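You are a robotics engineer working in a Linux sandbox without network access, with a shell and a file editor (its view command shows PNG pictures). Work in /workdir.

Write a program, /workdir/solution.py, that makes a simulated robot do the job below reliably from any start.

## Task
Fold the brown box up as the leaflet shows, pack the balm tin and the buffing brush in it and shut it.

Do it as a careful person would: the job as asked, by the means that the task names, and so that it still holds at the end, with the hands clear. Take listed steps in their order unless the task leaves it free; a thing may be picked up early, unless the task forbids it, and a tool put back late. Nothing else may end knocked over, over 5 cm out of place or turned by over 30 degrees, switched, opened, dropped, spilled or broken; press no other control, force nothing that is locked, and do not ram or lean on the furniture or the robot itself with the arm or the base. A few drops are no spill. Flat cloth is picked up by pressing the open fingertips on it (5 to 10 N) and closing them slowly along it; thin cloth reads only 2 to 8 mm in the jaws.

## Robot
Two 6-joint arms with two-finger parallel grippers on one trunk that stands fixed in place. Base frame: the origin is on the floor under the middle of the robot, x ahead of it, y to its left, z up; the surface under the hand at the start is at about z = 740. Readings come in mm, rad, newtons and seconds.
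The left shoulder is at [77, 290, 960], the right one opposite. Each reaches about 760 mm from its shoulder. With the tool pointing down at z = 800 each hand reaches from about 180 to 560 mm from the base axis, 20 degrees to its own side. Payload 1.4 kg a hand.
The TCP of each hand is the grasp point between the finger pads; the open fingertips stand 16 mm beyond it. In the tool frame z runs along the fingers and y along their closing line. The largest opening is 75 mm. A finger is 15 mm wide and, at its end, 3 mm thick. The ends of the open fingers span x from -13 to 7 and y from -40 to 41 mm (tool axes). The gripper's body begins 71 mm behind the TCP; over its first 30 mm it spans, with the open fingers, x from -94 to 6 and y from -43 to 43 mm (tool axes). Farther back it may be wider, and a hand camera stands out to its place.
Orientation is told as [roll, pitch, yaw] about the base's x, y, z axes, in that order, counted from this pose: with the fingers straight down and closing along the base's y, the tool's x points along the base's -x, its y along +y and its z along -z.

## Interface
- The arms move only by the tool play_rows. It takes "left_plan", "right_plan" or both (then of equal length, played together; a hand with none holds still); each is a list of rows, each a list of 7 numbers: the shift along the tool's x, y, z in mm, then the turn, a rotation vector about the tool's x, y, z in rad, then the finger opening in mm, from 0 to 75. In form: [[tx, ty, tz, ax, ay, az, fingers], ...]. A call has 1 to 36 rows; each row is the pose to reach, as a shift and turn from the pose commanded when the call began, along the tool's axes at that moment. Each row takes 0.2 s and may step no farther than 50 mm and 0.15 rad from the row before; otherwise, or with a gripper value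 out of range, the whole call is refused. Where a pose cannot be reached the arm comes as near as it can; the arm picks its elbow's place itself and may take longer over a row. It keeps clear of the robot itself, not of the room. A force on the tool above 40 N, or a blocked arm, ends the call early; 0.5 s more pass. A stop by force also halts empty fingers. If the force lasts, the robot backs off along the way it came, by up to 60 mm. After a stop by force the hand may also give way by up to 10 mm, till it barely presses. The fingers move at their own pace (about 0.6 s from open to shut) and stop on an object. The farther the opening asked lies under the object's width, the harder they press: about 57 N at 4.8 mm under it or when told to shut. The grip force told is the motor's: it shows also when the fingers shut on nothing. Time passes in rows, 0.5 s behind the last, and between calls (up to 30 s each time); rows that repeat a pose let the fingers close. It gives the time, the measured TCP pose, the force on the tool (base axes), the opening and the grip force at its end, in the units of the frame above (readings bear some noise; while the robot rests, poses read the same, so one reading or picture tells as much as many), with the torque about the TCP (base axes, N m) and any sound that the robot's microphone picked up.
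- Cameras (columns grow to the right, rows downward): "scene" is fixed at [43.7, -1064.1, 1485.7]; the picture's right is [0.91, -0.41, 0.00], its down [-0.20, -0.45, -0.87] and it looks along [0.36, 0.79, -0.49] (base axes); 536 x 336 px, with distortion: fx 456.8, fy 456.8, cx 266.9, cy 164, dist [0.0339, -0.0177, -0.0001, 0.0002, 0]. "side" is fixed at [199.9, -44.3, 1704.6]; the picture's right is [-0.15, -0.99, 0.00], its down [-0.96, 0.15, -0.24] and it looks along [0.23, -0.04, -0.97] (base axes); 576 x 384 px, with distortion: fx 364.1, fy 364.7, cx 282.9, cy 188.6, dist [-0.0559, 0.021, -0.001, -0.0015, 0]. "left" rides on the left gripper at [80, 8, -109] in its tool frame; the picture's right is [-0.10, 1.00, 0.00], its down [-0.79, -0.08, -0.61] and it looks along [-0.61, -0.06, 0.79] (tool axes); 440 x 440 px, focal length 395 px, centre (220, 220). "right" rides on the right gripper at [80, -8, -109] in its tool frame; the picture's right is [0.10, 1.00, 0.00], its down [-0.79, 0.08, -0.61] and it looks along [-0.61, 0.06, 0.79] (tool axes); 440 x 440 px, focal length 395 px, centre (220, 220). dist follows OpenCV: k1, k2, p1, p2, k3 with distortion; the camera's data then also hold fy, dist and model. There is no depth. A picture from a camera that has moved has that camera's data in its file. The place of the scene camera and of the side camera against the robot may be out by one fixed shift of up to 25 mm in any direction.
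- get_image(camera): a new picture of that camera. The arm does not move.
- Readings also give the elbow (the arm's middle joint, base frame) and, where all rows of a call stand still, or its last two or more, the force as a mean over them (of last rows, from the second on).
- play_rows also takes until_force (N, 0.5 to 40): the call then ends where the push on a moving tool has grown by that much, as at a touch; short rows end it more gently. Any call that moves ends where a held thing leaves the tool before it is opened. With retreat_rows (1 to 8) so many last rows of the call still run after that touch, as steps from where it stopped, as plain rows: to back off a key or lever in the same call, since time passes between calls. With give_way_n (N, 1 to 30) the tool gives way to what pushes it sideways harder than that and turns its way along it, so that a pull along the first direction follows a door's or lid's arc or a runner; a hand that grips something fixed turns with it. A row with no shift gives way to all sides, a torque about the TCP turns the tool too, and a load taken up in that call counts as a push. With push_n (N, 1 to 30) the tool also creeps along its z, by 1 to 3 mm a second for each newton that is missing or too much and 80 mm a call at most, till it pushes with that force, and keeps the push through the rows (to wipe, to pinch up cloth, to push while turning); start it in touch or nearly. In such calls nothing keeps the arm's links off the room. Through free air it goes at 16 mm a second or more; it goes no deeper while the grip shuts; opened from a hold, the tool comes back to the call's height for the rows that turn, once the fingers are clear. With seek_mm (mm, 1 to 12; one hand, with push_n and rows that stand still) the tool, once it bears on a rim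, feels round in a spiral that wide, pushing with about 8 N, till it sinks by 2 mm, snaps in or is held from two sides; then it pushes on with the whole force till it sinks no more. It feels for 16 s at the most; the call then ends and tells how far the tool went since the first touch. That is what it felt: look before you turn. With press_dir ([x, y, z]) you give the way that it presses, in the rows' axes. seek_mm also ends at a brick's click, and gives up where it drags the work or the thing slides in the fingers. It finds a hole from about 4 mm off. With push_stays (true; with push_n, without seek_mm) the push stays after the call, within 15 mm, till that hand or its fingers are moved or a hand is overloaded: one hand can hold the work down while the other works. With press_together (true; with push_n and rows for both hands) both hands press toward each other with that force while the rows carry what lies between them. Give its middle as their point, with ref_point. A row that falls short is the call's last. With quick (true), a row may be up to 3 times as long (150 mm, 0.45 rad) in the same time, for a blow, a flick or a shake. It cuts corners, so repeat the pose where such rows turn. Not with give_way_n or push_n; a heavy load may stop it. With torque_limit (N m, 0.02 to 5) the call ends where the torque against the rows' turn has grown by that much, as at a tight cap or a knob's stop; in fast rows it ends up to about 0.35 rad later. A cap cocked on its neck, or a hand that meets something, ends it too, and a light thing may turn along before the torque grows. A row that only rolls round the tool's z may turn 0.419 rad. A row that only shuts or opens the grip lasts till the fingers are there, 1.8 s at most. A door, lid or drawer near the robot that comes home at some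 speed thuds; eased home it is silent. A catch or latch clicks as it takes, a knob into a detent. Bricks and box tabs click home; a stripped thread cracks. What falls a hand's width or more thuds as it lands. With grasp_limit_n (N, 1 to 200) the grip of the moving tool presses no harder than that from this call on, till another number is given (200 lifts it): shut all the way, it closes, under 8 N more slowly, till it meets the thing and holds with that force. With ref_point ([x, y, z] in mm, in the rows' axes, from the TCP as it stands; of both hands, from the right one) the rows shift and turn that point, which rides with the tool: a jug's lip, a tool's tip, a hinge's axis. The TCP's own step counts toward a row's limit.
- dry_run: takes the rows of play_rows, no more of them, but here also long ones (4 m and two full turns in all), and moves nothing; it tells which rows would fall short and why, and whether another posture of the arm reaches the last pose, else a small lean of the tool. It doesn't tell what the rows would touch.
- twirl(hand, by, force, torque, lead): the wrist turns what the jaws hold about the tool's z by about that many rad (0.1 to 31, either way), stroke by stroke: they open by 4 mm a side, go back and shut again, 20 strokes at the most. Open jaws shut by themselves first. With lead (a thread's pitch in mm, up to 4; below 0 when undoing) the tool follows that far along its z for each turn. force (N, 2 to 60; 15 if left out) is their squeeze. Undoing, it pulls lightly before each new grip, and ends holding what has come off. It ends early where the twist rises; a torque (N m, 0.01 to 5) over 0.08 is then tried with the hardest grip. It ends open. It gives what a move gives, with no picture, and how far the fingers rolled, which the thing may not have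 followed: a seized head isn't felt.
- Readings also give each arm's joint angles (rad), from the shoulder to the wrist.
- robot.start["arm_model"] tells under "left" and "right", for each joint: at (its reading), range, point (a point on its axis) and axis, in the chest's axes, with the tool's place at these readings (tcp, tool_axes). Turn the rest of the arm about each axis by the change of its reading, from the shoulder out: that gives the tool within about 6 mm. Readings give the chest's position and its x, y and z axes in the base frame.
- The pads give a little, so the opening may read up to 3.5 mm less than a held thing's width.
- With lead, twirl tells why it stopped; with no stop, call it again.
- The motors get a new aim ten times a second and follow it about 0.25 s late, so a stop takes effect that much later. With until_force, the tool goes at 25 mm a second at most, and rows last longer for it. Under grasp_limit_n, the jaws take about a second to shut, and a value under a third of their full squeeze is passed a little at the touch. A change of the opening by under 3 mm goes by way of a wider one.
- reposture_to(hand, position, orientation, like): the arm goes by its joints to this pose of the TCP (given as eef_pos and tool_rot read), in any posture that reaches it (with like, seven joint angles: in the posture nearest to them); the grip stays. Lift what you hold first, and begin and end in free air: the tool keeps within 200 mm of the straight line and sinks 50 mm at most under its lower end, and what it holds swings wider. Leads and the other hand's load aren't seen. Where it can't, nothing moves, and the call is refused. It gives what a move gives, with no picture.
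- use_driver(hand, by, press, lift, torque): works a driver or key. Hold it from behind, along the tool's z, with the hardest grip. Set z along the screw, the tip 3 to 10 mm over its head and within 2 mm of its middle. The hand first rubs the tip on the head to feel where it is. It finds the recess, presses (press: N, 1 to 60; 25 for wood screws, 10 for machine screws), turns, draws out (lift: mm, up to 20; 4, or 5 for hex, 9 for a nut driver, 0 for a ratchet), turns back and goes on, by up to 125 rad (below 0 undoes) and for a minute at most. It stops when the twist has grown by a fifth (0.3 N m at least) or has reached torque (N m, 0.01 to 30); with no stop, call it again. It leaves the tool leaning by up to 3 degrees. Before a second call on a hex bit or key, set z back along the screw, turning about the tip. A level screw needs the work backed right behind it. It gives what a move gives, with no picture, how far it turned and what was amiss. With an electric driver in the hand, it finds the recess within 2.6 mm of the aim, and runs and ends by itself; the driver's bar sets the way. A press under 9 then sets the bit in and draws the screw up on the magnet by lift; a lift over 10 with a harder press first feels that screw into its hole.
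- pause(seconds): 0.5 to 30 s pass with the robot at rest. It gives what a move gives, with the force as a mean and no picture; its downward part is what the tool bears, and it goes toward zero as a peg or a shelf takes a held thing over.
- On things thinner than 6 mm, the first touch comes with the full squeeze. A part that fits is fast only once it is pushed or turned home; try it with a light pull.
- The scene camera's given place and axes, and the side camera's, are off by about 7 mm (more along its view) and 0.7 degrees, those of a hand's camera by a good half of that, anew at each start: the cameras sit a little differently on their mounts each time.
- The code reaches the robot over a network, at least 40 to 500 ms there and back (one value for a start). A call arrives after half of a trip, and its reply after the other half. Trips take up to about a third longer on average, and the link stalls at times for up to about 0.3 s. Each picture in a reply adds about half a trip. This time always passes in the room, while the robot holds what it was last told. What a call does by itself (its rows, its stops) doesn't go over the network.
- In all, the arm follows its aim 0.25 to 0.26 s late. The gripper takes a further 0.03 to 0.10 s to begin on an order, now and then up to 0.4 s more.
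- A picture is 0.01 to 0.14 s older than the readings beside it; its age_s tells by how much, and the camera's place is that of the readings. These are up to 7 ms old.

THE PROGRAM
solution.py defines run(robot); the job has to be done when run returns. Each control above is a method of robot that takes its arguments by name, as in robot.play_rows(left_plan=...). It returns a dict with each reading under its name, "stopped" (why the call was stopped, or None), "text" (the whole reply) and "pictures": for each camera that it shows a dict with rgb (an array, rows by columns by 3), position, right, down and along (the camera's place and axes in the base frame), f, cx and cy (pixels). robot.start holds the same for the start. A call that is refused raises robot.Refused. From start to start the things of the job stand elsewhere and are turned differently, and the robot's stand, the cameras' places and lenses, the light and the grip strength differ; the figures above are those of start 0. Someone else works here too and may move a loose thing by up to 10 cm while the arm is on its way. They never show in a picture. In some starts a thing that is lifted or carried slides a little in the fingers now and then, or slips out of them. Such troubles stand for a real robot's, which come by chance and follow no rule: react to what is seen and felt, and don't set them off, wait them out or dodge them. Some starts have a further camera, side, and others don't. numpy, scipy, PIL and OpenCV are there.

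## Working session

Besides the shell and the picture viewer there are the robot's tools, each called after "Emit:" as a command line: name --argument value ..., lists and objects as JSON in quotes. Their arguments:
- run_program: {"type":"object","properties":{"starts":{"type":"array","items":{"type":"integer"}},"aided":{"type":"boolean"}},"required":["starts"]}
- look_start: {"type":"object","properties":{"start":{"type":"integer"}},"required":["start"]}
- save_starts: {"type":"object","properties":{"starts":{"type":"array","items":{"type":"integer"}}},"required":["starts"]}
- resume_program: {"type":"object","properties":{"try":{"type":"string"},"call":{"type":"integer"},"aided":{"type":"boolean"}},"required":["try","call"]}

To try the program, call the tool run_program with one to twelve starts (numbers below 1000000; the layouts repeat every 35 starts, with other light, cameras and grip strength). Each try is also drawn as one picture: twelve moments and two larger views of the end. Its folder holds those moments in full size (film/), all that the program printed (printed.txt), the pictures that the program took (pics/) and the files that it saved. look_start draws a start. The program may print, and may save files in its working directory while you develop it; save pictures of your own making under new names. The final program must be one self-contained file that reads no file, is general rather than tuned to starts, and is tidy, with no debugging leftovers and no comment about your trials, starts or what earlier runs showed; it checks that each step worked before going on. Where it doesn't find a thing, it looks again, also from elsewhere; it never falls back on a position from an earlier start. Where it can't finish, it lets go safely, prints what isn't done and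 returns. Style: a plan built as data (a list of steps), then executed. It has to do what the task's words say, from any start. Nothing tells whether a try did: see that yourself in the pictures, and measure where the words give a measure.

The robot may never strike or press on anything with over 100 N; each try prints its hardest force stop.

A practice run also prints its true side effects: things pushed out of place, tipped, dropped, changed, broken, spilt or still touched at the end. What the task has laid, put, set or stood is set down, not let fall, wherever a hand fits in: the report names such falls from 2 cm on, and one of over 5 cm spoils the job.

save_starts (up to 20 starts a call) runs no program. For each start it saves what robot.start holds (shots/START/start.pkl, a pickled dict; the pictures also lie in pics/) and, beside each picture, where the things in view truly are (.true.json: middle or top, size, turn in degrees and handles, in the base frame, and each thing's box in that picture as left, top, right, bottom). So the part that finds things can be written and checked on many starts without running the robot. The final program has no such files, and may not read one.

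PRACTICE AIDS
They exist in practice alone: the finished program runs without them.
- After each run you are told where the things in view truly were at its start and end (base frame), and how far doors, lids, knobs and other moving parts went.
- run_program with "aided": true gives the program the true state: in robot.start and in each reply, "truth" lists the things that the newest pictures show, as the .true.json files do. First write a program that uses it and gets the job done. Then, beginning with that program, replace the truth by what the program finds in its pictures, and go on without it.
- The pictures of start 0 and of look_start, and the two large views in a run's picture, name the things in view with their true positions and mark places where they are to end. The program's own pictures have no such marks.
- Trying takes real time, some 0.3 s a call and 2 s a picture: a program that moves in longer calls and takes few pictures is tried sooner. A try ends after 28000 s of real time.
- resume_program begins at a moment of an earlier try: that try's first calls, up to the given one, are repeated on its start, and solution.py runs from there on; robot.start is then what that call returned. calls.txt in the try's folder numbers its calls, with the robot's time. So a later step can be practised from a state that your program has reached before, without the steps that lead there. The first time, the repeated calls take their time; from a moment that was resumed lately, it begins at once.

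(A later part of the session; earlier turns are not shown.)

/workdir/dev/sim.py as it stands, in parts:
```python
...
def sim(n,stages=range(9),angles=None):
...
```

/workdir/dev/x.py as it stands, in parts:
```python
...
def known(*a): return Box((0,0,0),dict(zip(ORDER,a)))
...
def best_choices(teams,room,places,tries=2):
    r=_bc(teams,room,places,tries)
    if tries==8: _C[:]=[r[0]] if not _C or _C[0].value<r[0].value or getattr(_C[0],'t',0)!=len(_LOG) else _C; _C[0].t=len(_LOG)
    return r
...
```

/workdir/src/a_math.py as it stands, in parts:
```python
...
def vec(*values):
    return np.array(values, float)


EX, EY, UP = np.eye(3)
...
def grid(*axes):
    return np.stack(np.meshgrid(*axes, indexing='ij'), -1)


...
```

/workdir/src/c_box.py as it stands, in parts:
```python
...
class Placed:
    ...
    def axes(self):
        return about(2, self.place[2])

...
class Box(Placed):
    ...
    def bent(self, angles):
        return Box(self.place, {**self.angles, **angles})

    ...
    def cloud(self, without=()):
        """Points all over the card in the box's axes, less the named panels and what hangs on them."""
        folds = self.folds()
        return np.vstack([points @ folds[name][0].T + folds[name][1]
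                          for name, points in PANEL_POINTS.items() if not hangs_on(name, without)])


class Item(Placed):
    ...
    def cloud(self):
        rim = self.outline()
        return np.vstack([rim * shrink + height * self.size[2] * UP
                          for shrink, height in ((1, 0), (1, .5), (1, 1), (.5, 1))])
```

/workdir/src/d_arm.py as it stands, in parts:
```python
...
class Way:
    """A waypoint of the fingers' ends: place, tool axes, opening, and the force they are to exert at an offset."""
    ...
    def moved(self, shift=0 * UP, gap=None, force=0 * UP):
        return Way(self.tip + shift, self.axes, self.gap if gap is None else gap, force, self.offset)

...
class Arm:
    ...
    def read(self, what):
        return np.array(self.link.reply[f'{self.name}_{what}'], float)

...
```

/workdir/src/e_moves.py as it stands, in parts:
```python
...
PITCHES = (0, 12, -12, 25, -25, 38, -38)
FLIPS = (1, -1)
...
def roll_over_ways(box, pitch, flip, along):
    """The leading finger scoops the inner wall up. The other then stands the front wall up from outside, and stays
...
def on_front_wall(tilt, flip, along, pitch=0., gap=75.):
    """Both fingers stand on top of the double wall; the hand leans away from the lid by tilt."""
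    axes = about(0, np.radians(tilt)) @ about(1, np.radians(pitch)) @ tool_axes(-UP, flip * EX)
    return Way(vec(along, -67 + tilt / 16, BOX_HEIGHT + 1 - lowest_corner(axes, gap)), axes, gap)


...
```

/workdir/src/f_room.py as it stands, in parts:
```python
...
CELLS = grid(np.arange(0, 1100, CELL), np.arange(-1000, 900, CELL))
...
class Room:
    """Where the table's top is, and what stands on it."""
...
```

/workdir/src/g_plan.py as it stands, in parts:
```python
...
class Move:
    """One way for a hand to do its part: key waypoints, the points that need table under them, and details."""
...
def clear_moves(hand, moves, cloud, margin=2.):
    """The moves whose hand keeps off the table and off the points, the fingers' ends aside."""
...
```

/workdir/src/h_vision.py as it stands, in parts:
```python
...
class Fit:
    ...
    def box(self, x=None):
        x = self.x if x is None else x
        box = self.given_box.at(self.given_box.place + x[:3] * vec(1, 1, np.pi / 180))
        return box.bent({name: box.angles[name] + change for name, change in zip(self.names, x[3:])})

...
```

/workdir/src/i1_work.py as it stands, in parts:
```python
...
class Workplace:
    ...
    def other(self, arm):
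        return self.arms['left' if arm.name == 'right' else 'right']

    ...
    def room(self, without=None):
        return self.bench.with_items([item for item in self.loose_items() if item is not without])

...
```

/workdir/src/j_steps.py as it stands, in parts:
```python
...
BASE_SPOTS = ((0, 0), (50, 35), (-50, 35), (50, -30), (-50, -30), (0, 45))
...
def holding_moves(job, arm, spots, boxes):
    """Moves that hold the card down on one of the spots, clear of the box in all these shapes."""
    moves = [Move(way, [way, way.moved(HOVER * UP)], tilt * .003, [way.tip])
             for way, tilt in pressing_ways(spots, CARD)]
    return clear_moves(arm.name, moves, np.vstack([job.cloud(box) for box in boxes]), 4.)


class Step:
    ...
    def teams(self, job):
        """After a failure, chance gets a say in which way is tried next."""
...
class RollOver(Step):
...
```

```bash
cd /workdir; cat src/i1_work.py src/b_kin.py
```

```text
# ---------------------------------------------------------------- through free air

HOLD_FORCE = 24.
PARKED = vec(-1.5, -.05, 1.68, 1.3, np.pi / 2, 0)     # swung outwards, with the hand well above the table


class Workplace:
    """The arms, what is known of the things around them, and the ways between these."""

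    def __init__(self, robot):
        self.link = Link(robot)
        self.arms = {name: Arm(self.link, name) for name in SIDE}
        self.items = {'brush': Item('brush', (104, 36, 29)), 'tin': Item('tin', (53, 53, 25))}
        self.bench = self.box = None
        self.mapped, self.failures = False, 0
        self.parked, self.busy = set(), set()
        self.dice = np.random.default_rng(0)

    def other(self, arm):
        return self.arms['left' if arm.name == 'right' else 'right']

    def loose_items(self):
        return [item for item in self.items.values() if item.place is not None and not item.packed]

    def room(self, without=None):
        return self.bench.with_items([item for item in self.loose_items() if item is not without])

    def cloud(self, box=None, without=()):
        """Points on the card and on what is packed, in the box's axes."""
        return np.vstack([(box or self.box).cloud(without)] + [
            self.box.to_own(item.to_world(item.cloud())) + CARD * UP for item in self.items.values() if item.packed])

    def set_box(self, box):
        """The box has moved, and what is packed with it."""
        for item in self.items.values():
            if item.packed:
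                spot = box.to_world(self.box.to_own(item.origin))
                item.place = vec(*spot[:2], item.place[2] + box.place[2] - self.box.place[2])
        self.box = box

    def clearances(self, arm, gap, other_q, load=None):
        """A function that tells, for postures of an arm, how far it is from things, from the robot's body and from
        the other arm, and where its fingers are. A load is given as points in tool axes."""
        room, other = self.room(), self.other(arm)
        card = cKDTree(self.box.to_world(self.cloud()) if self.box else [0 * UP])
        rival = arm_balls(other.name, other_q, round(other.gap))[:2]

        def clearances(q):
            centres, radii, points = arm_balls(arm.name, q, gap)
            body, tips = body_room(centres, radii, points), centres[:, -1]
            if load is not None:
                tcp, axes = chain(arm.name, q)[:2]
                centres = np.concatenate([centres, tcp[:, None] + load @ np.swapaxes(axes, 1, 2)], 1)
                radii = np.r_[radii, np.full(len(load), 3.)]
            things = np.minimum(np.minimum(card.query(centres)[0] - 2, centres[..., 2] - TABLE) - radii,
                                room.clearance(centres, radii)[:, None]).min(1)
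            return np.c_[things, body, mutual_room(centres, radii, *rival)], tips

        return clearances

    def free_path(self, arm, goal, gap, other_q, load=None):
        """Postures that lead a hand to the goal over whatever lies between."""
        start, clearances = arm.q, self.clearances(arm, round(max(gap, arm.gap)), other_q, load)
        ends, end_tips = clearances(np.array([start, goal]))
        lifts = sorted(itertools.product((0, 30, 60, 100, 150, 210), (0, 50, 100, -50, -100)),
                       key=lambda lift: lift[0] + 1.5 * abs(lift[1]))
        for up, out in lifts if ends[1, 2] > 0 else ():
            high = [raised(start, up, out), raised(goal, up, out)]
            for vias in (high[:1], high[1:], high) if up or out else ([],):
                postures = [start, *vias, goal]
                if vias and joint_room(np.array(vias)).min() < 0:
                    continue
                found, tips = clearances(np.vstack([np.linspace(a, b, int(np.abs(b - a).max() / .05) + 2)
                                                    for a, b in zip(postures, postures[1:])]))
                away = norm(tips[:, None] - end_tips)[..., None]
                if (found >= np.minimum((ends - 3 + away * vec(.2, 0, .06)).min(1), vec(22, 0, 14))).all():
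                    return postures
        return None

    def travel(self, arm, way, load=None, **options):
        self.go(arm, arm.posture(way), way.gap, load, **options)

    def go(self, arm, goal, gap=75., load=None, **options):
        other = self.other(arm)
        postures = self.free_path(arm, goal, gap, other.q, load)
        if postures:
            self.parked.discard(arm.name)
            arm.swing(postures, gap, **options)
            arm.settle()
        elif other.name in self.busy | self.parked:
            raise Trouble(f'there is no free way for the {arm.name} hand')
        else:
            self.park(other, keep=arm)
            self.go(arm, goal, gap, load, **options)

    def bring_both(self, arm, way, other_way):
        """Takes both hands to waypoints at the box, in an order that leaves the second a free way."""
        turns = [(arm, way.on(self.box)), (self.other(arm), other_way.on(self.box))]
        self.park(turns[1][0])
        if not self.free_path(turns[1][0], turns[1][0].posture(turns[1][1]), other_way.gap, arm.posture(turns[0][1])):
            self.park(arm)
            turns.reverse()
        for hand, goal in turns:
            self.travel(hand, goal)
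            self.busy.add(hand.name)

    def park(self, arm, keep=None):
        if arm.name not in self.parked:
            busy = set(self.busy)
            self.busy |= {keep.name} if keep else set()
            try:
                self.go(arm, PARKED)
            finally:
                self.busy = busy
            self.parked.add(arm.name)

    def free_hands(self):
        """Lets go of everything and lifts both hands clear."""
        for arm in self.arms.values():
            try:
                if arm.now().tip[2] < TABLE + 120:
                    arm.grip(min(75., arm.gap + 25), grasp_limit_n=200)
                    arm.rise(70)
            except Trouble as trouble:
                print(f'While letting go, {trouble}.')
        self.busy.clear()


# ---------------------------------------------------------------- the arms' shape

SIDE = {'left': 1., 'right': -1.}
Q_LOW = vec(-2.583, -1.535, 0.45, -1.535, 0.035, -2.059)
Q_HIGH = vec(3.019, 2.059, 3.054, 1.535, 3.106, 2.059)
FLANGE_TO_TOOL = np.array([[0, 0, 1.], [0, 1, 0], [-1, 0, 0]])
WRIST_TO_TCP = vec(166.3, 0, -44)
UPPER_ARM, FOREARM, WRIST = vec(0, 0, 264), vec(245, 0, 60), vec(74, 0, 0)
TIP = vec(1, 0, 16)                              # between the fingers' ends, in tool axes
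STIFFNESS = vec(300, 330, 220, 28, 17, 10)       # N m / rad, as the motors read it
FLEX = vec(0, .5, 1, 5, 5, 0) / 1000             # rad / N m, which the motors don't read
SLAB_FRONT, SLAB_TOP = 170., 886.                # the plate that the arms stand on
ARM_BALLS = 10                                   # how many of an arm's balls lie before the hand's


def shoulder(hand):
    return vec(60, 300 * SIDE[hand], 960)


def chain(hand, q):
    """TCP, tool axes, and a point on each joint with its axis, for joint angles [..., 6]."""
    s = SIDE[hand]
    r1 = about(2, -s * q[..., 0])
    r2 = r1 @ about(1, q[..., 1])
    r3 = r2 @ about(1, q[..., 2] - np.pi / 2)
    r4 = r3 @ about(1, q[..., 3])
    r5 = r4 @ about(2, s * (q[..., 4] - np.pi / 2))
    r6 = r5 @ about(0, -s * q[..., 5])
    p2 = shoulder(hand) + 20 * r1[..., 0]
    p3 = p2 + r2 @ UPPER_ARM
    p4 = p3 + r3 @ FOREARM
    p5 = p4 + r4 @ WRIST
    points = np.stack([shoulder(hand) + 0 * p2, p2, p3, p4, p5, p5], -2)
    axes = np.stack([-s * r1[..., 2], r1[..., 1], r1[..., 1], r1[..., 1], s * r4[..., 2], -s * r5[..., 0]], -2)
    return p5 + r6 @ WRIST_TO_TCP, r6 @ FLANGE_TO_TOOL, points, axes


def elbow_angles(out, up):
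    """Joints 2 and 3 that bring joint 4 so far out and up; NaN beyond the reach."""
    l1, l2 = norm(UPPER_ARM), norm(FOREARM)
    c = (out ** 2 + up ** 2 - l1 ** 2 - l2 ** 2) / (2 * l1 * l2)
    bend = np.arccos(np.where(np.abs(c) <= 1, c, np.nan))
    return (np.arctan2(out, up) - np.arctan2(l2 * np.sin(bend), l1 + l2 * c),
            bend + np.arctan2(FOREARM[2], FOREARM[0]))


def solve(hand, tcp, axes):
    """Joint angles for TCP poses [..., 3], [..., 3, 3]."""
    s = SIDE[hand]
    flange = axes @ FLANGE_TO_TOOL.T
    w = tcp - flange @ WRIST_TO_TCP - shoulder(hand)
    heading = np.arctan2(w[..., 1], w[..., 0])
    m = about(2, -heading) @ flange
    swing = np.arcsin(np.clip(m[..., 1, 0], -1, 1))
    dip = np.arctan2(-m[..., 2, 0], m[..., 0, 0])
    roll = np.arctan2(-m[..., 1, 2], m[..., 1, 1])
    q2, q3 = elbow_angles(np.hypot(w[..., 0], w[..., 1]) - 20 - WRIST[0] * np.cos(dip),
                          w[..., 2] + WRIST[0] * np.sin(dip))
    return np.stack([-s * heading, q2, q3, dip - q2 - q3 + np.pi / 2, np.pi / 2 + s * swing, -s * roll], -1)


def solve_tip(hand, tip, axes):
    return solve(hand, tip - axes @ TIP, axes)


def joint_room(q):
    """The least distance of any joint from its ends, in rad."""
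    return np.nan_to_num(np.minimum(q - Q_LOW, Q_HIGH - q).min(-1), nan=-9.)


def raised(q, up, out):
    """The posture with the wrist carried up and out, and its own joints unchanged."""
    p = about(1, q[1]) @ (UPPER_ARM + about(1, q[2] - np.pi / 2) @ FOREARM)
    return np.r_[q[0], elbow_angles(p[0] + out, p[2] + up), q[3:]]


def gravity_torque(hand, q):
    tcp, axes, points, joint_axes = chain(hand, q)
    links = [(1.5, points[1:3].mean(0)), (1., points[2:4].mean(0)), (.45, points[3:5].mean(0)),
             (.4, points[4]), (.8, tcp + axes @ vec(-35, 0, -95))]
    torque = np.zeros(6)
    for last, (mass, centre) in enumerate(links, 2):
        torque[:last] += (joint_axes * np.cross(centre - points, -9.81e-3 * mass * UP)).sum(1)[:last]
    return torque


@functools.lru_cache(maxsize=None)
def tool_balls(hand, gap):
    """Balls (x, y, z, radius) in tool axes that fill the hand; the fingers' ends come last."""
    y = 8 * SIDE[hand]
    rods = [((-44, 0, -170), (-44, 0, -95), 30, 4), ((85, y, -116), (85, y, -116), 22, 1),
            ((20, y, -118), (50, y, -118), 8, 2)]
    for x0, x1, out, z, radius, count in ((-88, -6, 30 - gap / 2, -72, 17, 4), (-92, -6, 14, -56, 14, 4),
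                                          (-52, -3, 8, -32, 9, 4), (-22, 0, 3, -10, 6, 3), (1, 1, 1, 11, 4, 1)):
        for s in (-1, 1):
            rods.append(((x0, s * (gap / 2 + out), z), (x1, s * (gap / 2 + out), z), radius, count))
    return np.vstack([np.c_[np.linspace(a, b, count), np.full(count, radius)] for a, b, radius, count in rods])


def arm_balls(hand, q, gap=75.):
    """Centres [..., n, 3] and radii of balls that fill forearm, wrist and hand, and the joints' points."""
    tcp, axes, points, joint_axes = chain(hand, q)
    elbow, j4, j5 = (points[..., k, :] for k in (2, 3, 4))
    motor = SIDE[hand] * joint_axes[..., 4, :]
    arm = [elbow + (j4 - elbow) * t for t in np.linspace(.1, 1, 6)]
    arm += [(j4 + j5) / 2, j5, j5 + 50 * motor, j5 + 75 * motor]
    tool = tool_balls(hand, gap)
    centres = np.concatenate([np.stack(arm, -2), tcp[..., None, :] + tool[:, :3] @ np.swapaxes(axes, -1, -2)], -2)
    return centres, np.r_[[35] * 8, 38, 38, tool[:, 3]], points


def body_room(centres, radii, points):
    """Clearance in mm between an arm's hand and the robot's own plate, base and upper arm."""
    slab = np.hypot(np.maximum(centres[..., 0] - SLAB_FRONT, 0), np.maximum(centres[..., 2] - SLAB_TOP, 0)) - radii
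    base, hand, size = points[..., 0, :], centres[..., 6:, :], radii[6:]
    return np.minimum.reduce([slab.min(-1),
                              (to_segment(hand, base - 160 * UP, base) - size).min(-1) - 76,
                              (to_segment(hand, points[..., 1, :], points[..., 2, :]) - size).min(-1) - 56])


def mutual_room(a, a_radii, b, b_radii):
    """Clearance in mm between two sets of balls."""
    squared = (a * a).sum(-1)[..., None] + (b * b).sum(-1)[..., None, :] - 2 * a @ np.swapaxes(b, -1, -2)
    return (np.sqrt(np.maximum(squared, 0)) - a_radii[:, None] - b_radii).min((-1, -2))


# A calibration holds: joint offsets (mrad), the camera's shift (mm) and turn (mrad) on the hand,
# the joints' sag under gravity (mrad / N m), and the shift (mm) and turn (mrad) of the arm's foot.
CAL_MEAN = np.r_[[0] * 12, 0, .3, .2, 5, 3.5, 0, 0, 0, 0, 0, -12, 0]
CAL_SPREAD = np.r_[10, 15, 10, 45, 25, 35, 4, 4, 6, 5, 5, 5, .1, .5, 1, 2, 3, .1, 4, 4, 4, 5, 10, 2]
JOINT_PLAY = vec(0, .7, 0, 2.2, 2.3, 1.5)        # mrad, taken up by the arm's weight


def true_angles(hand, cal, q):
    torque = gravity_torque(hand, q)
    return q + (cal[:6] + cal[12:18] * torque + JOINT_PLAY * np.tanh(torque / .1)) / 1000


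def true_foot(hand, cal):
    """The arm's shoulder and lean. The readings are true at a hand that points down, whatever joint 4's offset."""
    return shoulder(hand) + cal[18:21] + .235 * cal[3] * EX, turn(cal[21:24] / 1000)


def true_pose(hand, cal, q):
    """Where the TCP truly is when the motors read q."""
    (tcp, axes), (foot, lean) = chain(hand, true_angles(hand, cal, q))[:2], true_foot(hand, cal)
    return foot + lean @ (tcp - shoulder(hand)), lean @ axes


def rough_readings(hand, cal, tip, axes):
    """What the motors read, but for the sag, when the fingers truly are at these poses."""
    foot, lean = true_foot(hand, cal)
    return solve_tip(hand, shoulder(hand) + (tip - foot) @ lean, lean.T @ axes) - cal[:6] / 1000
```

```bash
cd /workdir; cat src/i2_look.py; cat dev/sim.py; cat tools/res.py tools/log.sh; cat dev/r1.py; cat dev/tape.py
```

```text
# ---------------------------------------------------------------- looking

SURVEY_VIEWS = 10


def spread_out(postures, start, count):
    """So many postures that differ as much as possible, in the order of a short round."""
    weights = vec(1.5, 1.5, 1.5, 1, 1.3, .6)
    picked = []
    for _ in range(min(count, len(postures))):
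        picked.append(postures[np.argmax(norm((postures[:, None] - (picked or [start])) * weights).min(1))])
    order = [start]
    while picked:
        order.append(picked.pop(np.argmin(abs(np.array(picked) - order[-1]).max(1))))
    return order[1:]


class Watcher(Workplace):
    """Finds the things with the scene camera and the cameras on the hands."""

    def __init__(self, robot):
        super().__init__(robot)
        self.scene_twist = np.zeros(6)
        self.hand_views = {}
        for name, arm in self.arms.items():
            view = View(name, robot.start['pictures'].get(name) or self.link.picture(name)).posed(*arm.mount)
            view.hide(tool_balls(name, 75)[:, :3], tool_balls(name, 75)[:, 3])
            self.hand_views[name] = view

    def view(self, camera, picture=None):
        view = View(camera, picture or self.link.picture(camera))
        if camera in self.arms:
            view.q = self.arms[camera].posture_behind(view.position, view.axes)
            view = self.corrected(view)
        else:
            view = view.nudged(self.scene_twist)
        for arm in self.arms.values():
            centres, radii = arm.balls()
            view.hide(centres, radii + (0 if camera == arm.name else 10))
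        return view.weigh(self.bench if self.mapped else None, self.loose_items())

    def corrected(self, view):
        """A hand camera's view with the pose that the calibration gives it."""
        arm = self.arms[view.camera]
        return view.posed(*arm.true_camera(view.q, arm.cal))

    def expected_views(self, arm, postures):
        return [self.hand_views[arm.name].posed(*arm.true_camera(q, arm.cal)) for q in postures]

    def outlooks(self, arm, targets, count=2500):
        """Postures, clear of everything, in which the hand's camera looks down at one of the target points."""
        lean, azimuth, roll, distance = self.dice.uniform([0, 0, 0, 270], [.9, 2 * np.pi, 2 * np.pi, 380], (count, 4)).T
        axes = about(2, azimuth) @ about(1, lean) @ about(2, roll) @ HAND_DOWN
        sight = axes @ arm.mount[1] @ unit(vec(0, -.25, 1))
        q = solve(arm.name, self.dice.choice(targets, count) - sight * distance[:, None] - axes @ arm.mount[0], axes)
        q = q[(joint_room(q) > .12) & (sight[:, 2] < -.65)]
        return q[(self.clearances(arm, 75, self.other(arm).q)(q)[0] > vec(45, 15, 45)).all(1)]

    def view_from(self, arm, postures):
        """The view from the first of the postures that the hand can get to, in a list; empty if there is none."""
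        for q in postures[:4]:
            if self.free_path(arm, q, 75., self.other(arm).q):
                self.go(arm, q)
                return [self.view(arm.name)]
        return []

    def overview(self, arm, cells, count):
        """Views from one hand that together show as many of these points as they can."""
        self.park(self.other(arm))
        postures, views = self.outlooks(arm, cells)[:80], []
        expected = self.expected_views(arm, postures)
        shown = np.array([view.at(view.seen, view.project(cells)) * view.scale(cells).clip(0, .8) for view in expected])
        for _ in range(count * bool(expected)):
            order = np.argsort(-shown.sum(1))
            views += self.view_from(arm, postures[order])
            shown = np.maximum(shown - shown[order[0]], 0)
        return views

    def search_around(self):
        """Views of the whole reach from both hands, and then from the scene camera with the arms out of its way."""
        cells = grid(np.arange(200, 720, 30.), np.arange(-600, 601, 30.), [TABLE]).reshape(-1, 3)
        views = [view for arm in self.arms.values()
                 for view in self.overview(arm, cells[SIDE[arm.name] * cells[:, 1] > -150], 2)]
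        for arm in self.arms.values():
            self.park(arm)
        return views + [self.view('scene')]

    def keep_before(self, point):
        """Until the bench is mapped, the hands stay this side of a point."""
        beyond = (CELLS[..., 0] > point[0]) | (CELLS @ unit(point) > norm(point))
        self.bench = Room(np.ones(beyond.shape, bool), ~beyond, beyond)

    def find_blank(self, views):
        for _ in range(3):
            blank = Box((0, 0, 0))
            fits = [Fit(views, best_place(views, box, 20, 8, 10)[0], (30, 30, 10), {},
                        [(10, 10 if view.camera == 'scene' else 40) for view in views]).run((12, 8, 5, 3))
                    for box in likely_places(views, blank, 3)]
            fit = max(fits, key=Fit.merit, default=None)
            if fit and fit.merit() > 70 and fit.convincing(.2):
                return fit.box()
            views = self.search_around()
        raise Trouble('the flat box is nowhere to be seen')

    def survey(self):
        """Finds the blank, calibrates the cameras and the arms on it, maps the bench and finds the items."""
        self.keep_before(vec(520, 1))
        self.box = self.find_blank([self.view('scene', self.link.robot.start['pictures'].get('scene'))])
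        for _ in range(4):
            self.keep_before(self.box.place[:2] + 80 * unit(self.box.place[:2]))
            first, views = self.box, []
            for arm in self.arms.values():
                self.park(self.other(arm))
                for q in spread_out(self.outlooks(arm, self.box.to_world(self.box.cloud())), arm.q, SURVEY_VIEWS):
                    views += self.view_from(arm, [q])
            self.park(arm)
            scene = self.view('scene')
            self.box = self.find_blank([scene])
            if norm((self.box.place - first.place)[:2]) < 5 and abs(wrap(self.box.place[2] - first.place[2])) < .03:
                break
        self.calibrate(views, scene)
        views = [self.corrected(view) for view in views] + self.search_around()
        self.map_bench(views)

    def calibrate(self, views, scene):
        sightings = [Sighting(view, best_place([view], self.box, 60, 8, 10)[0], (14, 9, 5, 3)) for view in views]
        box = calibrate(self.arms, sightings, self.box)
        self.box = calibrate(self.arms, [Sighting(self.corrected(view), box, (6, 4, 2)) for view in views], box)
        self.scene_twist = Fit([scene], self.box, [1e-3] * 3, {}, [(14, 12)]).run((35, 25, 14, 8, 4, 3)).twist(0)[:6]

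    def map_bench(self, views):
        things = [self.box.to_world(self.box.cloud())]
        self.bench = map_room(views, things)
        self.find_items(views)
        self.bench = map_room(views, things + [item.to_world(item.cloud()) for item in self.loose_items()])
        self.mapped = True

    # ------------------------------------------------------------ keeping track

    def find_items(self, views):
        """Follows the loose items, and looks for those that are lost. An item that is hidden is left where it was."""
        for item in self.items.values():
            if not item.packed:
                place, match = find_item(views, item, self.box, self.bench, item.place)
                if match > .62:
                    item.place = place
                elif item.place is not None and bare_bench(views, item):
                    item.place = None

    def find_lost_items(self):
        for _ in range(3):
            if any(item.place is None for item in self.items.values()):
                self.find_items(self.search_around())
        for item in self.items.values():
            if item.place is None:
                raise Trouble(f'the {item.name} is nowhere to be seen')

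    def vantages(self, arm, watched):
        """Postures for looking at the box; first those that show its place and the watched creases best."""
        postures = self.outlooks(arm, self.box.to_world(self.box.cloud()))[:40]
        room, doubts = self.room(), []
        for view in self.expected_views(arm, postures):
            fit = Fit([view], self.box, (10, 10, 5), dict.fromkeys(watched, 10.), [(1, 3)]).expect(room)
            doubts.append(np.log(fit.doubts()[:fit.own] + .3) @ np.r_[1, 1, 1, [2] * len(watched)])
        return postures[np.argsort(doubts + .3 * abs(postures - arm.q).max(1))]

    @staticmethod
    def fitted(views, box, watched, scanned):
        """The fit of a box that lies about as given. The scanned creases may be at any angle."""
        spreads = [(1.5, 1.5) if view.camera == 'scene' else (1, 3) for view in views]
        box = Fit(views, box, (15, 15, 8), {}, spreads).run((12, 8, 5), watched).box()
        box = scan_creases(views, box, scanned, 150.)
        angles = {name: 10. if name in (*watched, *scanned) else 1.5 for name in CREASES}
        return Fit(views, box, (4, 4, 2), angles, spreads).run((8, 5, 2.5))

    def locate(self, views, watched=(), everywhere=False):
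        """The best fit of the box in the views: where it was, or else wherever it has got to."""
        fits = [self.fitted(views, self.box, watched, watched)]
        if not fits[0].convincing(.06):
            boxes = [best_place(views, self.box, 120, 32, 15)[0]]
            if everywhere:
                boxes += [best_place(views, box, 20, 8, 10)[0] for box in likely_places(views, self.box, 3)]
            fits += [self.fitted(views, box, watched, OUTER_CREASES if everywhere else watched)
                     for box in boxes + [self.box] * everywhere]
        return max(fits, key=lambda fit: fit.merit() + 8 * (fit is fits[0]))

    def look(self, watched=()):
        """Sees where the box and the items are now, and how far the watched creases are bent."""
        arms = sorted(self.arms.values(), key=lambda arm: (arm.name in self.parked,
                                                           norm(shoulder(arm.name) - self.box.origin)))
        views = []
        for attempt, arm in enumerate([arms[0], *arms]):
            self.park(self.other(arm))
            views = views[:-1] + self.view_from(arm, self.vantages(arm, watched)) + [self.view('scene')]
            fit = self.locate(views, watched, attempt > 0)
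            if fit.convincing(.15):
                break
        else:
            if not fit.convincing(.4):
                raise Trouble('the box cannot be made out any more')
        self.set_box(fit.box().relaxed())
        self.find_items(views)

    def glance(self, arm):
        """With the hand just before the box: sees that the box is still there, and just where."""
        views = [self.view(arm.name), self.view('scene')]
        fit = self.locate(views)
        if fit.convincing(.25):
            shift = norm((fit.box().to_world(self.box.cloud()) - self.box.to_world(self.box.cloud()))).max()
            self.set_box(self.box.at(fit.box().place))
            if shift > 14:
                raise Trouble('the box has moved')
        before = {item: item.origin for item in self.loose_items()}
        self.find_items(views)
        if any(item.place is None or norm(item.origin - origin) > 20 for item, origin in before.items()):
            raise Trouble('an item has moved')

    def glance_at(self, arm, item):
        """With the hand over an item: sees that the item is still there, and just where."""
        place, match = find_item([self.view(arm.name)], item, self.box, self.bench, item.place, 40)
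        if match < .6:
            raise Trouble(f'the {item.name} is not where it was')
        item.place = vec(*place[:2], item.place[2] + (0 if item.round else wrap(2 * (place[2] - item.place[2])) / 2))


"""kinematic dry run of the plan: perfect arms, the box does what the steps expect"""
import sys,pickle,glob
exec(''.join(open(f).read() for f in sorted(glob.glob('/workdir/src/*.py'))+['/workdir/dev/x.py']))
import builtins
LAY=pickle.load(open('/workdir/dev/layouts.pkl','rb')); ROOMS=pickle.load(open('/workdir/dev/rooms.pkl','rb'))
class Fake:
    class Refused(Exception): pass
    def __init__(s,n):
        s.start=pickle.load(open(f'/workdir/shots/{n}/start.pkl','rb')); s.r=dict(s.start); s.r['stopped']=None; s.r['text']=''; s.n=0; s.job=None
    def pause(s,seconds): s.n+=1; s.r['time']+=seconds; return s.r
    def play_rows(s,**k):
        s.n+=1
        for h in SIDE:
            if h+'_plan' in k:
                P=np.array(k[h+'_plan']); p=np.array(s.r[h+'_eef_pos']); R=Rotation.from_euler('xyz',s.r[h+'_tool_rot']).as_matrix()@HAND_DOWN
                pp=p+P[:,:3]@R.T; RR=R@turn(P[:,3:6]); q=solve(h,pp,RR)
                if joint_room(q).min()<-.02: print('   ROW OUT OF RANGE',h,joint_room(q).min().round(2))
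                s.r[h+'_joint angles']=np.insert(q[-1],2,0); s.r[h+'_eef_pos']=pp[-1]; s.r[h+'_tool_rot']=Rotation.from_matrix(RR[-1]@HAND_DOWN.T).as_euler('xyz'); g=P[-1,6]; old=s.r[h+'_finger_gap']
                s.r[h+'_finger_gap']=g if g>0 else 62 if k.get('grasp_limit_n') in(12,18) else s.packing or 2.; s.r['time']+=.2*len(P)+.6
        return s.r
class S(Job):
    def look(s,watched=()):
        s.link.robot.packing=False
        if 'inner wall' in watched and len(watched)==3: s.link.clicks+=1
        print(f'  look t{s.link.reply["time"]:.0f} c{time.process_time()-s.t0:.0f}',show(s.box))
    def glance(s,arm): pass
    def glance_at(s,arm,item): s.link.robot.packing=item.size[1]
    def see_packed(s,*a): pass
    def free_hands(s): raise SystemError([l for l in _LOG if l.startswith('While')][-1])
def sim(n,stages=range(9),angles=None):
    f=Fake(n); f.packing=False; j=S(f); xe,yl,c,yaw,tin,br,by=LAY[n]; j.t0=time.process_time()
    j.bench=Room(*ROOMS[n]); j.mapped=True; j.box=Box((*c[:2],np.radians(yaw)),angles); j.items['tin'].place=vec(*tin[:2],0); j.items['brush'].place=vec(*br[:2],np.radians(by))
    _LOG.clear(); ok='ok'
    if stages:
        for a in j.arms.values(): j.park(a)
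    try:
        for k,(title,chains) in enumerate(PLAN):
            if k in stages: j.complete(chains)
    except (Trouble,SystemError) as e: ok=str(e); pickle.dump((j.box.place,j.box.angles,{k:(i.place,i.packed) for k,i in j.items.items()}),open(f'/tmp/fail{n}.pkl','wb'))
    return j,ok
def load(n):
    j,_=sim(n,()); p,a,it=pickle.load(open(f'/tmp/fail{n}.pkl','rb')); j.box=Box(p,a)
    for k,(pl,pk) in it.items(): j.items[k].place,j.items[k].packed=pl,pk
    return j
def plot(j,extra=None):
    im=np.zeros((400,500,3),np.uint8); P=lambda p:(int(250-p[1]*.4),int(390-p[0]*.4)); r=j.room()
    for m,c in((r.top,(60,90,40)),(r.low,(0,0,160)),(r.tall,(200,200,200))):
        for p in CELLS[m]: cv2.circle(im,P(p),2,c,-1)
    for p in j.box.to_world(j.box.cloud()): cv2.circle(im,P(p),1,(90,170,220),-1)
    for h in SIDE: cv2.circle(im,P(shoulder(h)),12,(255,255,255),1); cv2.circle(im,P(shoulder(h)),192,(90,90,90),1)
    for p in extra if extra is not None else (): cv2.circle(im,P(p),1,(255,255,0),-1)
    return im
if __name__=='__main__':
    for n in map(int,[a for a in sys.argv[1:] if a!='-v']):
        j,ok=sim(n); open(f'/tmp/sim{n}.txt','w').write('\n'.join(_LOG))
        if '-v' in sys.argv: builtins.print('\n'.join(_LOG))
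        builtins.print(n,ok,'slides',sum(l.startswith('slide') for l in _LOG),'asides',sum(l.startswith('set the') for l in _LOG),show(j.box)[:18],'calls',j.link.robot.n,'cpu',round(time.process_time()-j.t0),flush=True)
"""res.py try:call ... -> dev/resume.py with the states (the call must be the last of a look)"""
import sys,pickle,zlib,base64
out=[]
for a in sys.argv[1:]:
    t,c=a.split(':'); c=int(c); S=pickle.load(open(f'/workdir/runs/{t}/store.pkl','rb'))
    lines=open(f'/workdir/runs/{t}/calls.txt').read().split('\n'); time=float(lines[c-1].split()[1]); base=len([l for l in lines if l])-max([s[1] for s in S['shots']]+[e['n'] for e in S.get('tape',[])])
    R=[r for r in S['records'] if r['call']+base<c and r['kind']=='look']; r=R[-1]; i=S['records'].index(r) if 0 else [k for k,x in enumerate(S['records']) if x is r][0]
    nxt=S['records'][min(i+1,len(S['records'])-1)]
    items,parked,clicks=r['after'][2:] if 'after' in r else (nxt['items'],r['parked'],0)
    D={k:S[k] for k in('cal','mount','twist','off','room')}; D.update(tag=a,box=r['got'],items=items,parked=set(),clicks=clicks)
    out.append(f'RESUME[{time}]={base64.b64encode(zlib.compress(pickle.dumps(D),9))!r}\n'); print(a,time,base,r['call'])
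open('/workdir/dev/resume.py','w').write(''.join(out))
#!/usr/bin/env python3
"""log.sh [run pattern] [from line]: the logs, with only the creases that changed"""
import sys,glob,re,os
p=sys.argv[1] if len(sys.argv)>1 else sorted(os.listdir('/workdir/runs'))[-1].split('_')[0]
N='rs ls rfe lfe rbe lbe fw wt iw bw l rw lw f'.split()
for d in sorted(glob.glob(f'/workdir/runs/{p}*')):
    print('==',d.split('/')[-1]); old=[0]*14; o=''; pl=None
    if not os.path.exists(d+'/log.txt'): continue
    for l in open(d+'/log.txt').read().split('\n'):
        m=re.match(r' (#\d+ )?c(\d+) \[ *(-?\d+)\.? +(-?\d+)\.? *\] (-?\d+) ((?:-?\d+ (?:\| )?){14})(.*)',l+' ')
        if m:
            a=[int(x) for x in m[6].replace('|','').split()]; ch=[i for i in range(14) if abs(a[i]-old[i])>2]; P=[int(m[k]) for k in(3,4,5)]
            o+=f' c{m[2]}'+(f' @{P[0]},{P[1]},{P[2]}' if pl is None or max(abs(P[0]-pl[0]),abs(P[1]-pl[1]),2*abs((P[2]-pl[2]+180)%360-180))>14 else '')+''.join(f' {N[i]}{a[i]}' for i in ch)+(' '+m[7].strip() if m[7].strip() else '')+';'; pl=P
            for i in ch: old[i]=a[i]
        else:
            l=re.sub(r'While about to [^:]*: ','W:',l); l=re.sub(r' goal.*|\'|the ','',l).replace('right ','R').replace('left ','L').replace('. ',' ').replace('.]',']'); o+=' '+re.sub(' +',' ',l).replace('[ ','[')
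    print(o[-int(sys.argv[2]):] if len(sys.argv)>2 else o)
_ro=RollOver.run
def _run(self,job,arm,ways,holding):
    f=job.follow
    def g(*a,**k):
        SPLIT[0]=4
        try: f(*a,**k)
        finally: SPLIT[0]=0
    job.follow=g
    try: _ro(self,job,arm,ways,holding)
    finally: job.follow=f
RollOver.run=_run
def main(j,L,R):
    restore(j)
    st=RollOver(); c=best_choices(st.teams(j),j.room(),j.box.place[None],8)[0]
    j.park(j.other(c.arm)); st.run(j,c.arm,c.move.how,*(a.how for a in c.aids))
"""tape.py try from to [creases...]: the calls of a run in the box's true axes"""
import sys,glob
exec(''.join(open(f).read() for f in sorted(glob.glob('/workdir/src/*.py'))+['/workdir/dev/x.py']))
print=builtins.print
def rows(t):
    S=pickle.load(open(glob.glob(f'/workdir/runs/{t}*')[0]+'/store.pkl','rb')); out=[]
    for e in S['tape']:
        c,yaw,tilt,ang=e['box'] or ((0,0,0),0,0,{}); b=Box(vec(*c[:2],np.radians(yaw))+S['off'],ang); e['B']=b; e['tilt']=tilt; e['z']=c[2]
        for h in SIDE:
            r=e['r']; q=np.array(r[h+'_joint angles'])[[0,1,3,4,5,6]]; q2=solve(h,np.array(r[h+'_eef_pos']),Rotation.from_euler('xyz',r[h+'_tool_rot']).as_matrix()@HAND_DOWN); q=q2 if np.isfinite(q2).all() else q
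            p,R=true_pose(h,S['cal'][h],q); e[h]=(b.to_own(p+R@TIP),b.axes.T@R,np.array(r[h+'_contact_force'])@b.axes,r[h+'_finger_gap'],q)
            if h+'_plan' in e['a']:
                e['hand']=h
                if 'aim' in e: e['lag']=((np.array(r[h+'_eef_pos'])+Rotation.from_euler('xyz',r[h+'_tool_rot']).as_matrix()@HAND_DOWN@TIP)-(e['aim'][0]+e['aim'][1]@TIP))@b.axes
    return S
I=lambda v:','.join(str(int(round(x))) for x in v)
def dump(S,a,z,names,skip=('swing',)):
    h='right'; P=None; L=None
    for e in S['tape']:
        h=e.get('hand',h)
        if a<=e['n']<=z and e['who'][0] not in skip:
            b=e['B']; tip,R,F,g,q=e[h]; mv=''
            if P is not None and (norm(P.to_own(b.origin))>1.5 or abs(wrap(b.place[2]-P.place[2]))>.02): mv=f' box{I(P.to_own(b.origin)[:2])},{np.degrees(wrap(b.place[2]-P.place[2])):.0f}'
            if mv or P is None: P=b
            if L!=e['log'] and L is not None: print(*[l[:90] for l in S['log'][L:e['log']] if not l.startswith(' ')],sep='|')
            L=e['log']
            print(e['n'],h[0].upper(),e['who'][0][:6],I(tip),'F'+I(F),f'g{g:.0f}',('lag'+I(e['lag'])) if 'lag' in e else '','a'+I([b.angles[n] for n in names])+mv,f'tilt{e["tilt"]}' if e['tilt'] else '','STOP' if e['r']['stopped'] else '','click' if 'click' in e['r']['text'] else '')
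def crease_names(a): return [n for k in a for n in ORDER if ''.join(w[0] for w in n.split())==k]
if __name__=='__main__': dump(rows(sys.argv[1]),int(sys.argv[2]),int(sys.argv[3]),crease_names(sys.argv[4:]))
```

```bash
cd /workdir; export OMP_NUM_THREADS=1 OPENBLAS_NUM_THREADS=1; cat tools/ed.py; for t in 081_start0 081_start3 081_start5 081_start7 081_start12; do grep -A1 "lift inner\|roll front" runs/$t/log.txt | grep -o "| [0-9-]* [0-9-]* [0-9-]* |" | tr '\n' ' '; echo; done
cat > dev/feas.py <<'E'
import sys; sys.argv=sys.argv[:1]; exec(open('/workdir/dev/sim.py').read())
print=builtins.print
j,_=sim(0,()); top=np.ones(CELLS.shape[:2],bool); j.bench=Room(top,~top,~top)
for it in j.items.values(): it.place=None
j.box=known(88,88,86,86,92,92,0,7,11,0,0,0,0,0)
def fmap(teams):
    xs=np.arange(300,601,60); ys=np.arange(-180,181,60); yaws=np.arange(0,360,30)
    P=grid(xs,ys,np.radians(yaws)).reshape(-1,3); c=best_choices(teams,j.room(),P,4); s=np.array([x.score for x in c]).reshape(len(xs),len(ys),-1)
    print('frac',(s>.3).mean().round(2),'per yaw',(s>.3).sum((0,1)),'per x',(s>.3).sum((1,2)),'per y',(s>.3).sum((0,2))); return c
class P(RollOver):
    def moves(self, job, arm):
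        shapes = [job.box, job.box.bent({'front wall': 88, 'wall top': 60, 'inner wall': 40})]
        moves = []
        for pitch, flip, along in itertools.product(PITCHES[:5], FLIPS, (0, 25, -25, 50, -50)):
            ways = roll_over_ways(job.box, pitch, flip, along)
            foot = Way(vec(along,-68,16), ways[-1].axes, 11.)
            keys = [ways[0].moved(35 * UP), *ways[::2], foot, foot.moved(60 * UP)]
            moves.append(Move(ways, keys, abs(pitch) * .008 + abs(along) * .002, [(0, -95)]))
        moves=clear_moves(arm.name,moves,job.cloud(without=['front wall','right front ear','left front ear']),0.)
        presses=[]
        for tilt,flip,(along,pitch) in itertools.product((0,12,-12),FLIPS,[(s*72,s*p) for s in FLIPS for p in (0,14,28,40)]):
            way=on_front_wall(tilt,flip,along,pitch,0.)
            presses.append(Move(way,[way,way.moved(30*UP)],abs(tilt)*.01+abs(pitch)*.004))
        return moves, [(holding_moves(job, job.other(arm), BASE_SPOTS, shapes), slice(None)),(presses,slice(-2,-1))]
fmap(RollOver().teams(j)); fmap(P().teams(j))
E
time python3 dev/feas.py
```

```text
def sub(f,a,b,cnt=1):
    f='/workdir/'+f; s=open(f).read(); assert a in s,(f,a); open(f,'w').write(s.replace(a,b,cnt))
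def between(f,a,b,new):
    f='/workdir/'+f; s=open(f).read(); i=s.index(a); j=s.index(b,i+1) if b else len(s); open(f,'w').write(s[:i]+new+s[j:])
| 0 6 1 | | 0 12 4 | | 52 54 7 | 
| 0 7 11 | | 52 32 70 | 
| 0 6 0 | | 0 13 2 | | 90 77 102 | 
| 0 4 0 | | 0 10 6 | 
| 0 4 0 | | 0 10 5 | | 89 80 99 | 
frac 0.36 per yaw [35 24  0  0  0 24 35 22 10  0 10 22] per x [28 38 40 42 28  6] per y [20 27 29 30 29 27 20]
frac 0.2 per yaw [11 10  4  0  4 10 11 16  9  3  9 16] per x [16 26 26 18 17  0] per y [11 15 16 19 16 15 11]
real	0m9.374s
user	0m8.149s
sys	0m0.771s
```

```bash
cd /workdir; export OMP_NUM_THREADS=1 OPENBLAS_NUM_THREADS=1; python3 dev/tape.py 081_start0 278 290 fw wt iw; python3 dev/tape.py 081_start7 258 272 fw wt iw; cat > /tmp/p.py <<'E'
import sys; sys.argv=sys.argv[:1]; exec(open('/workdir/dev/sim.py').read())
print=builtins.print
for w in roll_over_ways(known(88,88,86,86,92,92,0,7,11,0,0,0,0,0),0,1,0):
    a=w.axes[:,1]*w.gap/2; print((w.tip+a)[1:].round(),(w.tip-a)[1:].round(),round(w.gap),round(np.degrees(np.arcsin(w.axes[2,1]))))
E
python3 /tmp/p.py
```

```text
278 R grip -43,36,1 F1,2,26 g0 lag-6,-6,6 a0,12,4   
279 L run -18,-174,12 F2,-1,2 g0 lag-3,-1,-1 a0,12,4   
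280 L track -16,-173,5 F1,-1,3 g0 lag-1,0,2 a0,12,4   
281 L track -15,-171,5 F1,-2,5 g0 lag-2,2,3 a0,12,4   
282 L run -16,-116,53 F1,-6,2 g62  a62,27,11   
283 L run -24,-61,43 F15,-8,29 g27 lag-13,1,39 a93,68,18   
284 L track -24,-61,43 F13,-6,28 g27 lag-14,1,39 a92,69,18   
285 L track -22,-62,40 F13,-7,28 g27 lag-18,0,41 a92,71,18   
286 L run -27,-60,46 F10,-1,20 g7 lag-14,7,36 a92,81,8   
287 L run -27,-58,48 F3,3,11 g12 lag-13,10,25 a90,83,8   
288 L grip -27,-61,48 F2,4,10 g7 lag-13,7,25 a91,83,8   
289 L grip -23,-63,38 F0,-1,28 g7 lag-9,4,15 a91,97,8   
290 L unload -29,-60,52 F4,-1,4 g7 lag21,-8,-50 a90,83,8   
258 R track 1,-174,2 F-3,2,1 g0 lag1,0,0 a0,10,6   
259 R track 1,-174,3 F3,-4,3 g0 lag2,0,-1 a0,10,6   
260 R run 2,-117,46 F3,-6,0 g62  a60,24,15   
261 R run 2,-60,10 F1,0,7 g28 lag4,0,2 a89,48,103   
262 R track 2,-60,8 F-1,0,6 g27 lag4,0,1 a88,49,103   
263 R track 2,-60,6 F3,0,2 g27 lag7,0,-1 a88,49,103   
264 R run 2,-70,7 F2,1,0 g8 lag2,-2,-2 a91,58,122   
265 R run 3,-67,17 F2,-1,-6 g12 lag3,0,-5 a90,51,122   
266 R grip 3,-68,17 F2,0,-6 g9 lag3,-1,-5 a91,56,121   
267 R grip -5,-68,0 F2,-1,25 g9 lag-5,0,-22 a91,60,119   
268 R unload 2,-68,6 F-2,0,-2 g9 lag-25,5,-13 a91,60,119   
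269 R grip 1,-65,5 F-2,2,2 g26 lag0,3,0 a89,50,109   
270 R rise 1,-65,32 F-1,0,4 g26 lag-1,1,-53 a85,44,97  STOP 
While about to roll the front wall over: the right arm stopped (row 5  at 40 N
271 L grip 3,36,13 F1,-2,3 g25 lag15,-39,38 a85,44,97   
272 L rise 1,41,70 F1,1,-4 g25 lag-2,4,-13 a85,44,97   
[-174.    2.] [-174.    2.] 0 45
[-153.    2.] [-153.    2.] 0 45
[-143.   29.] [-143.   29.] 0 45
[-125.   55.] [-125.   55.] 0 45
[-94.  71.] [-139.   26.] 64 45
[-67.  72.] [-111.   28.] 62 45
[-45.  65.] [-85.  29.] 54 42
[-42.  60.] [-76.  31.] 45 40
[-39.  49.] [-75.  30.] 40 28
[-40.  36.] [-74.  26.] 36 16
[-45.  26.] [-74.  22.] 30 8
[-47.  15.] [-74.  15.] 27 0
[-47.   8.] [-74.   8.] 27 0
```

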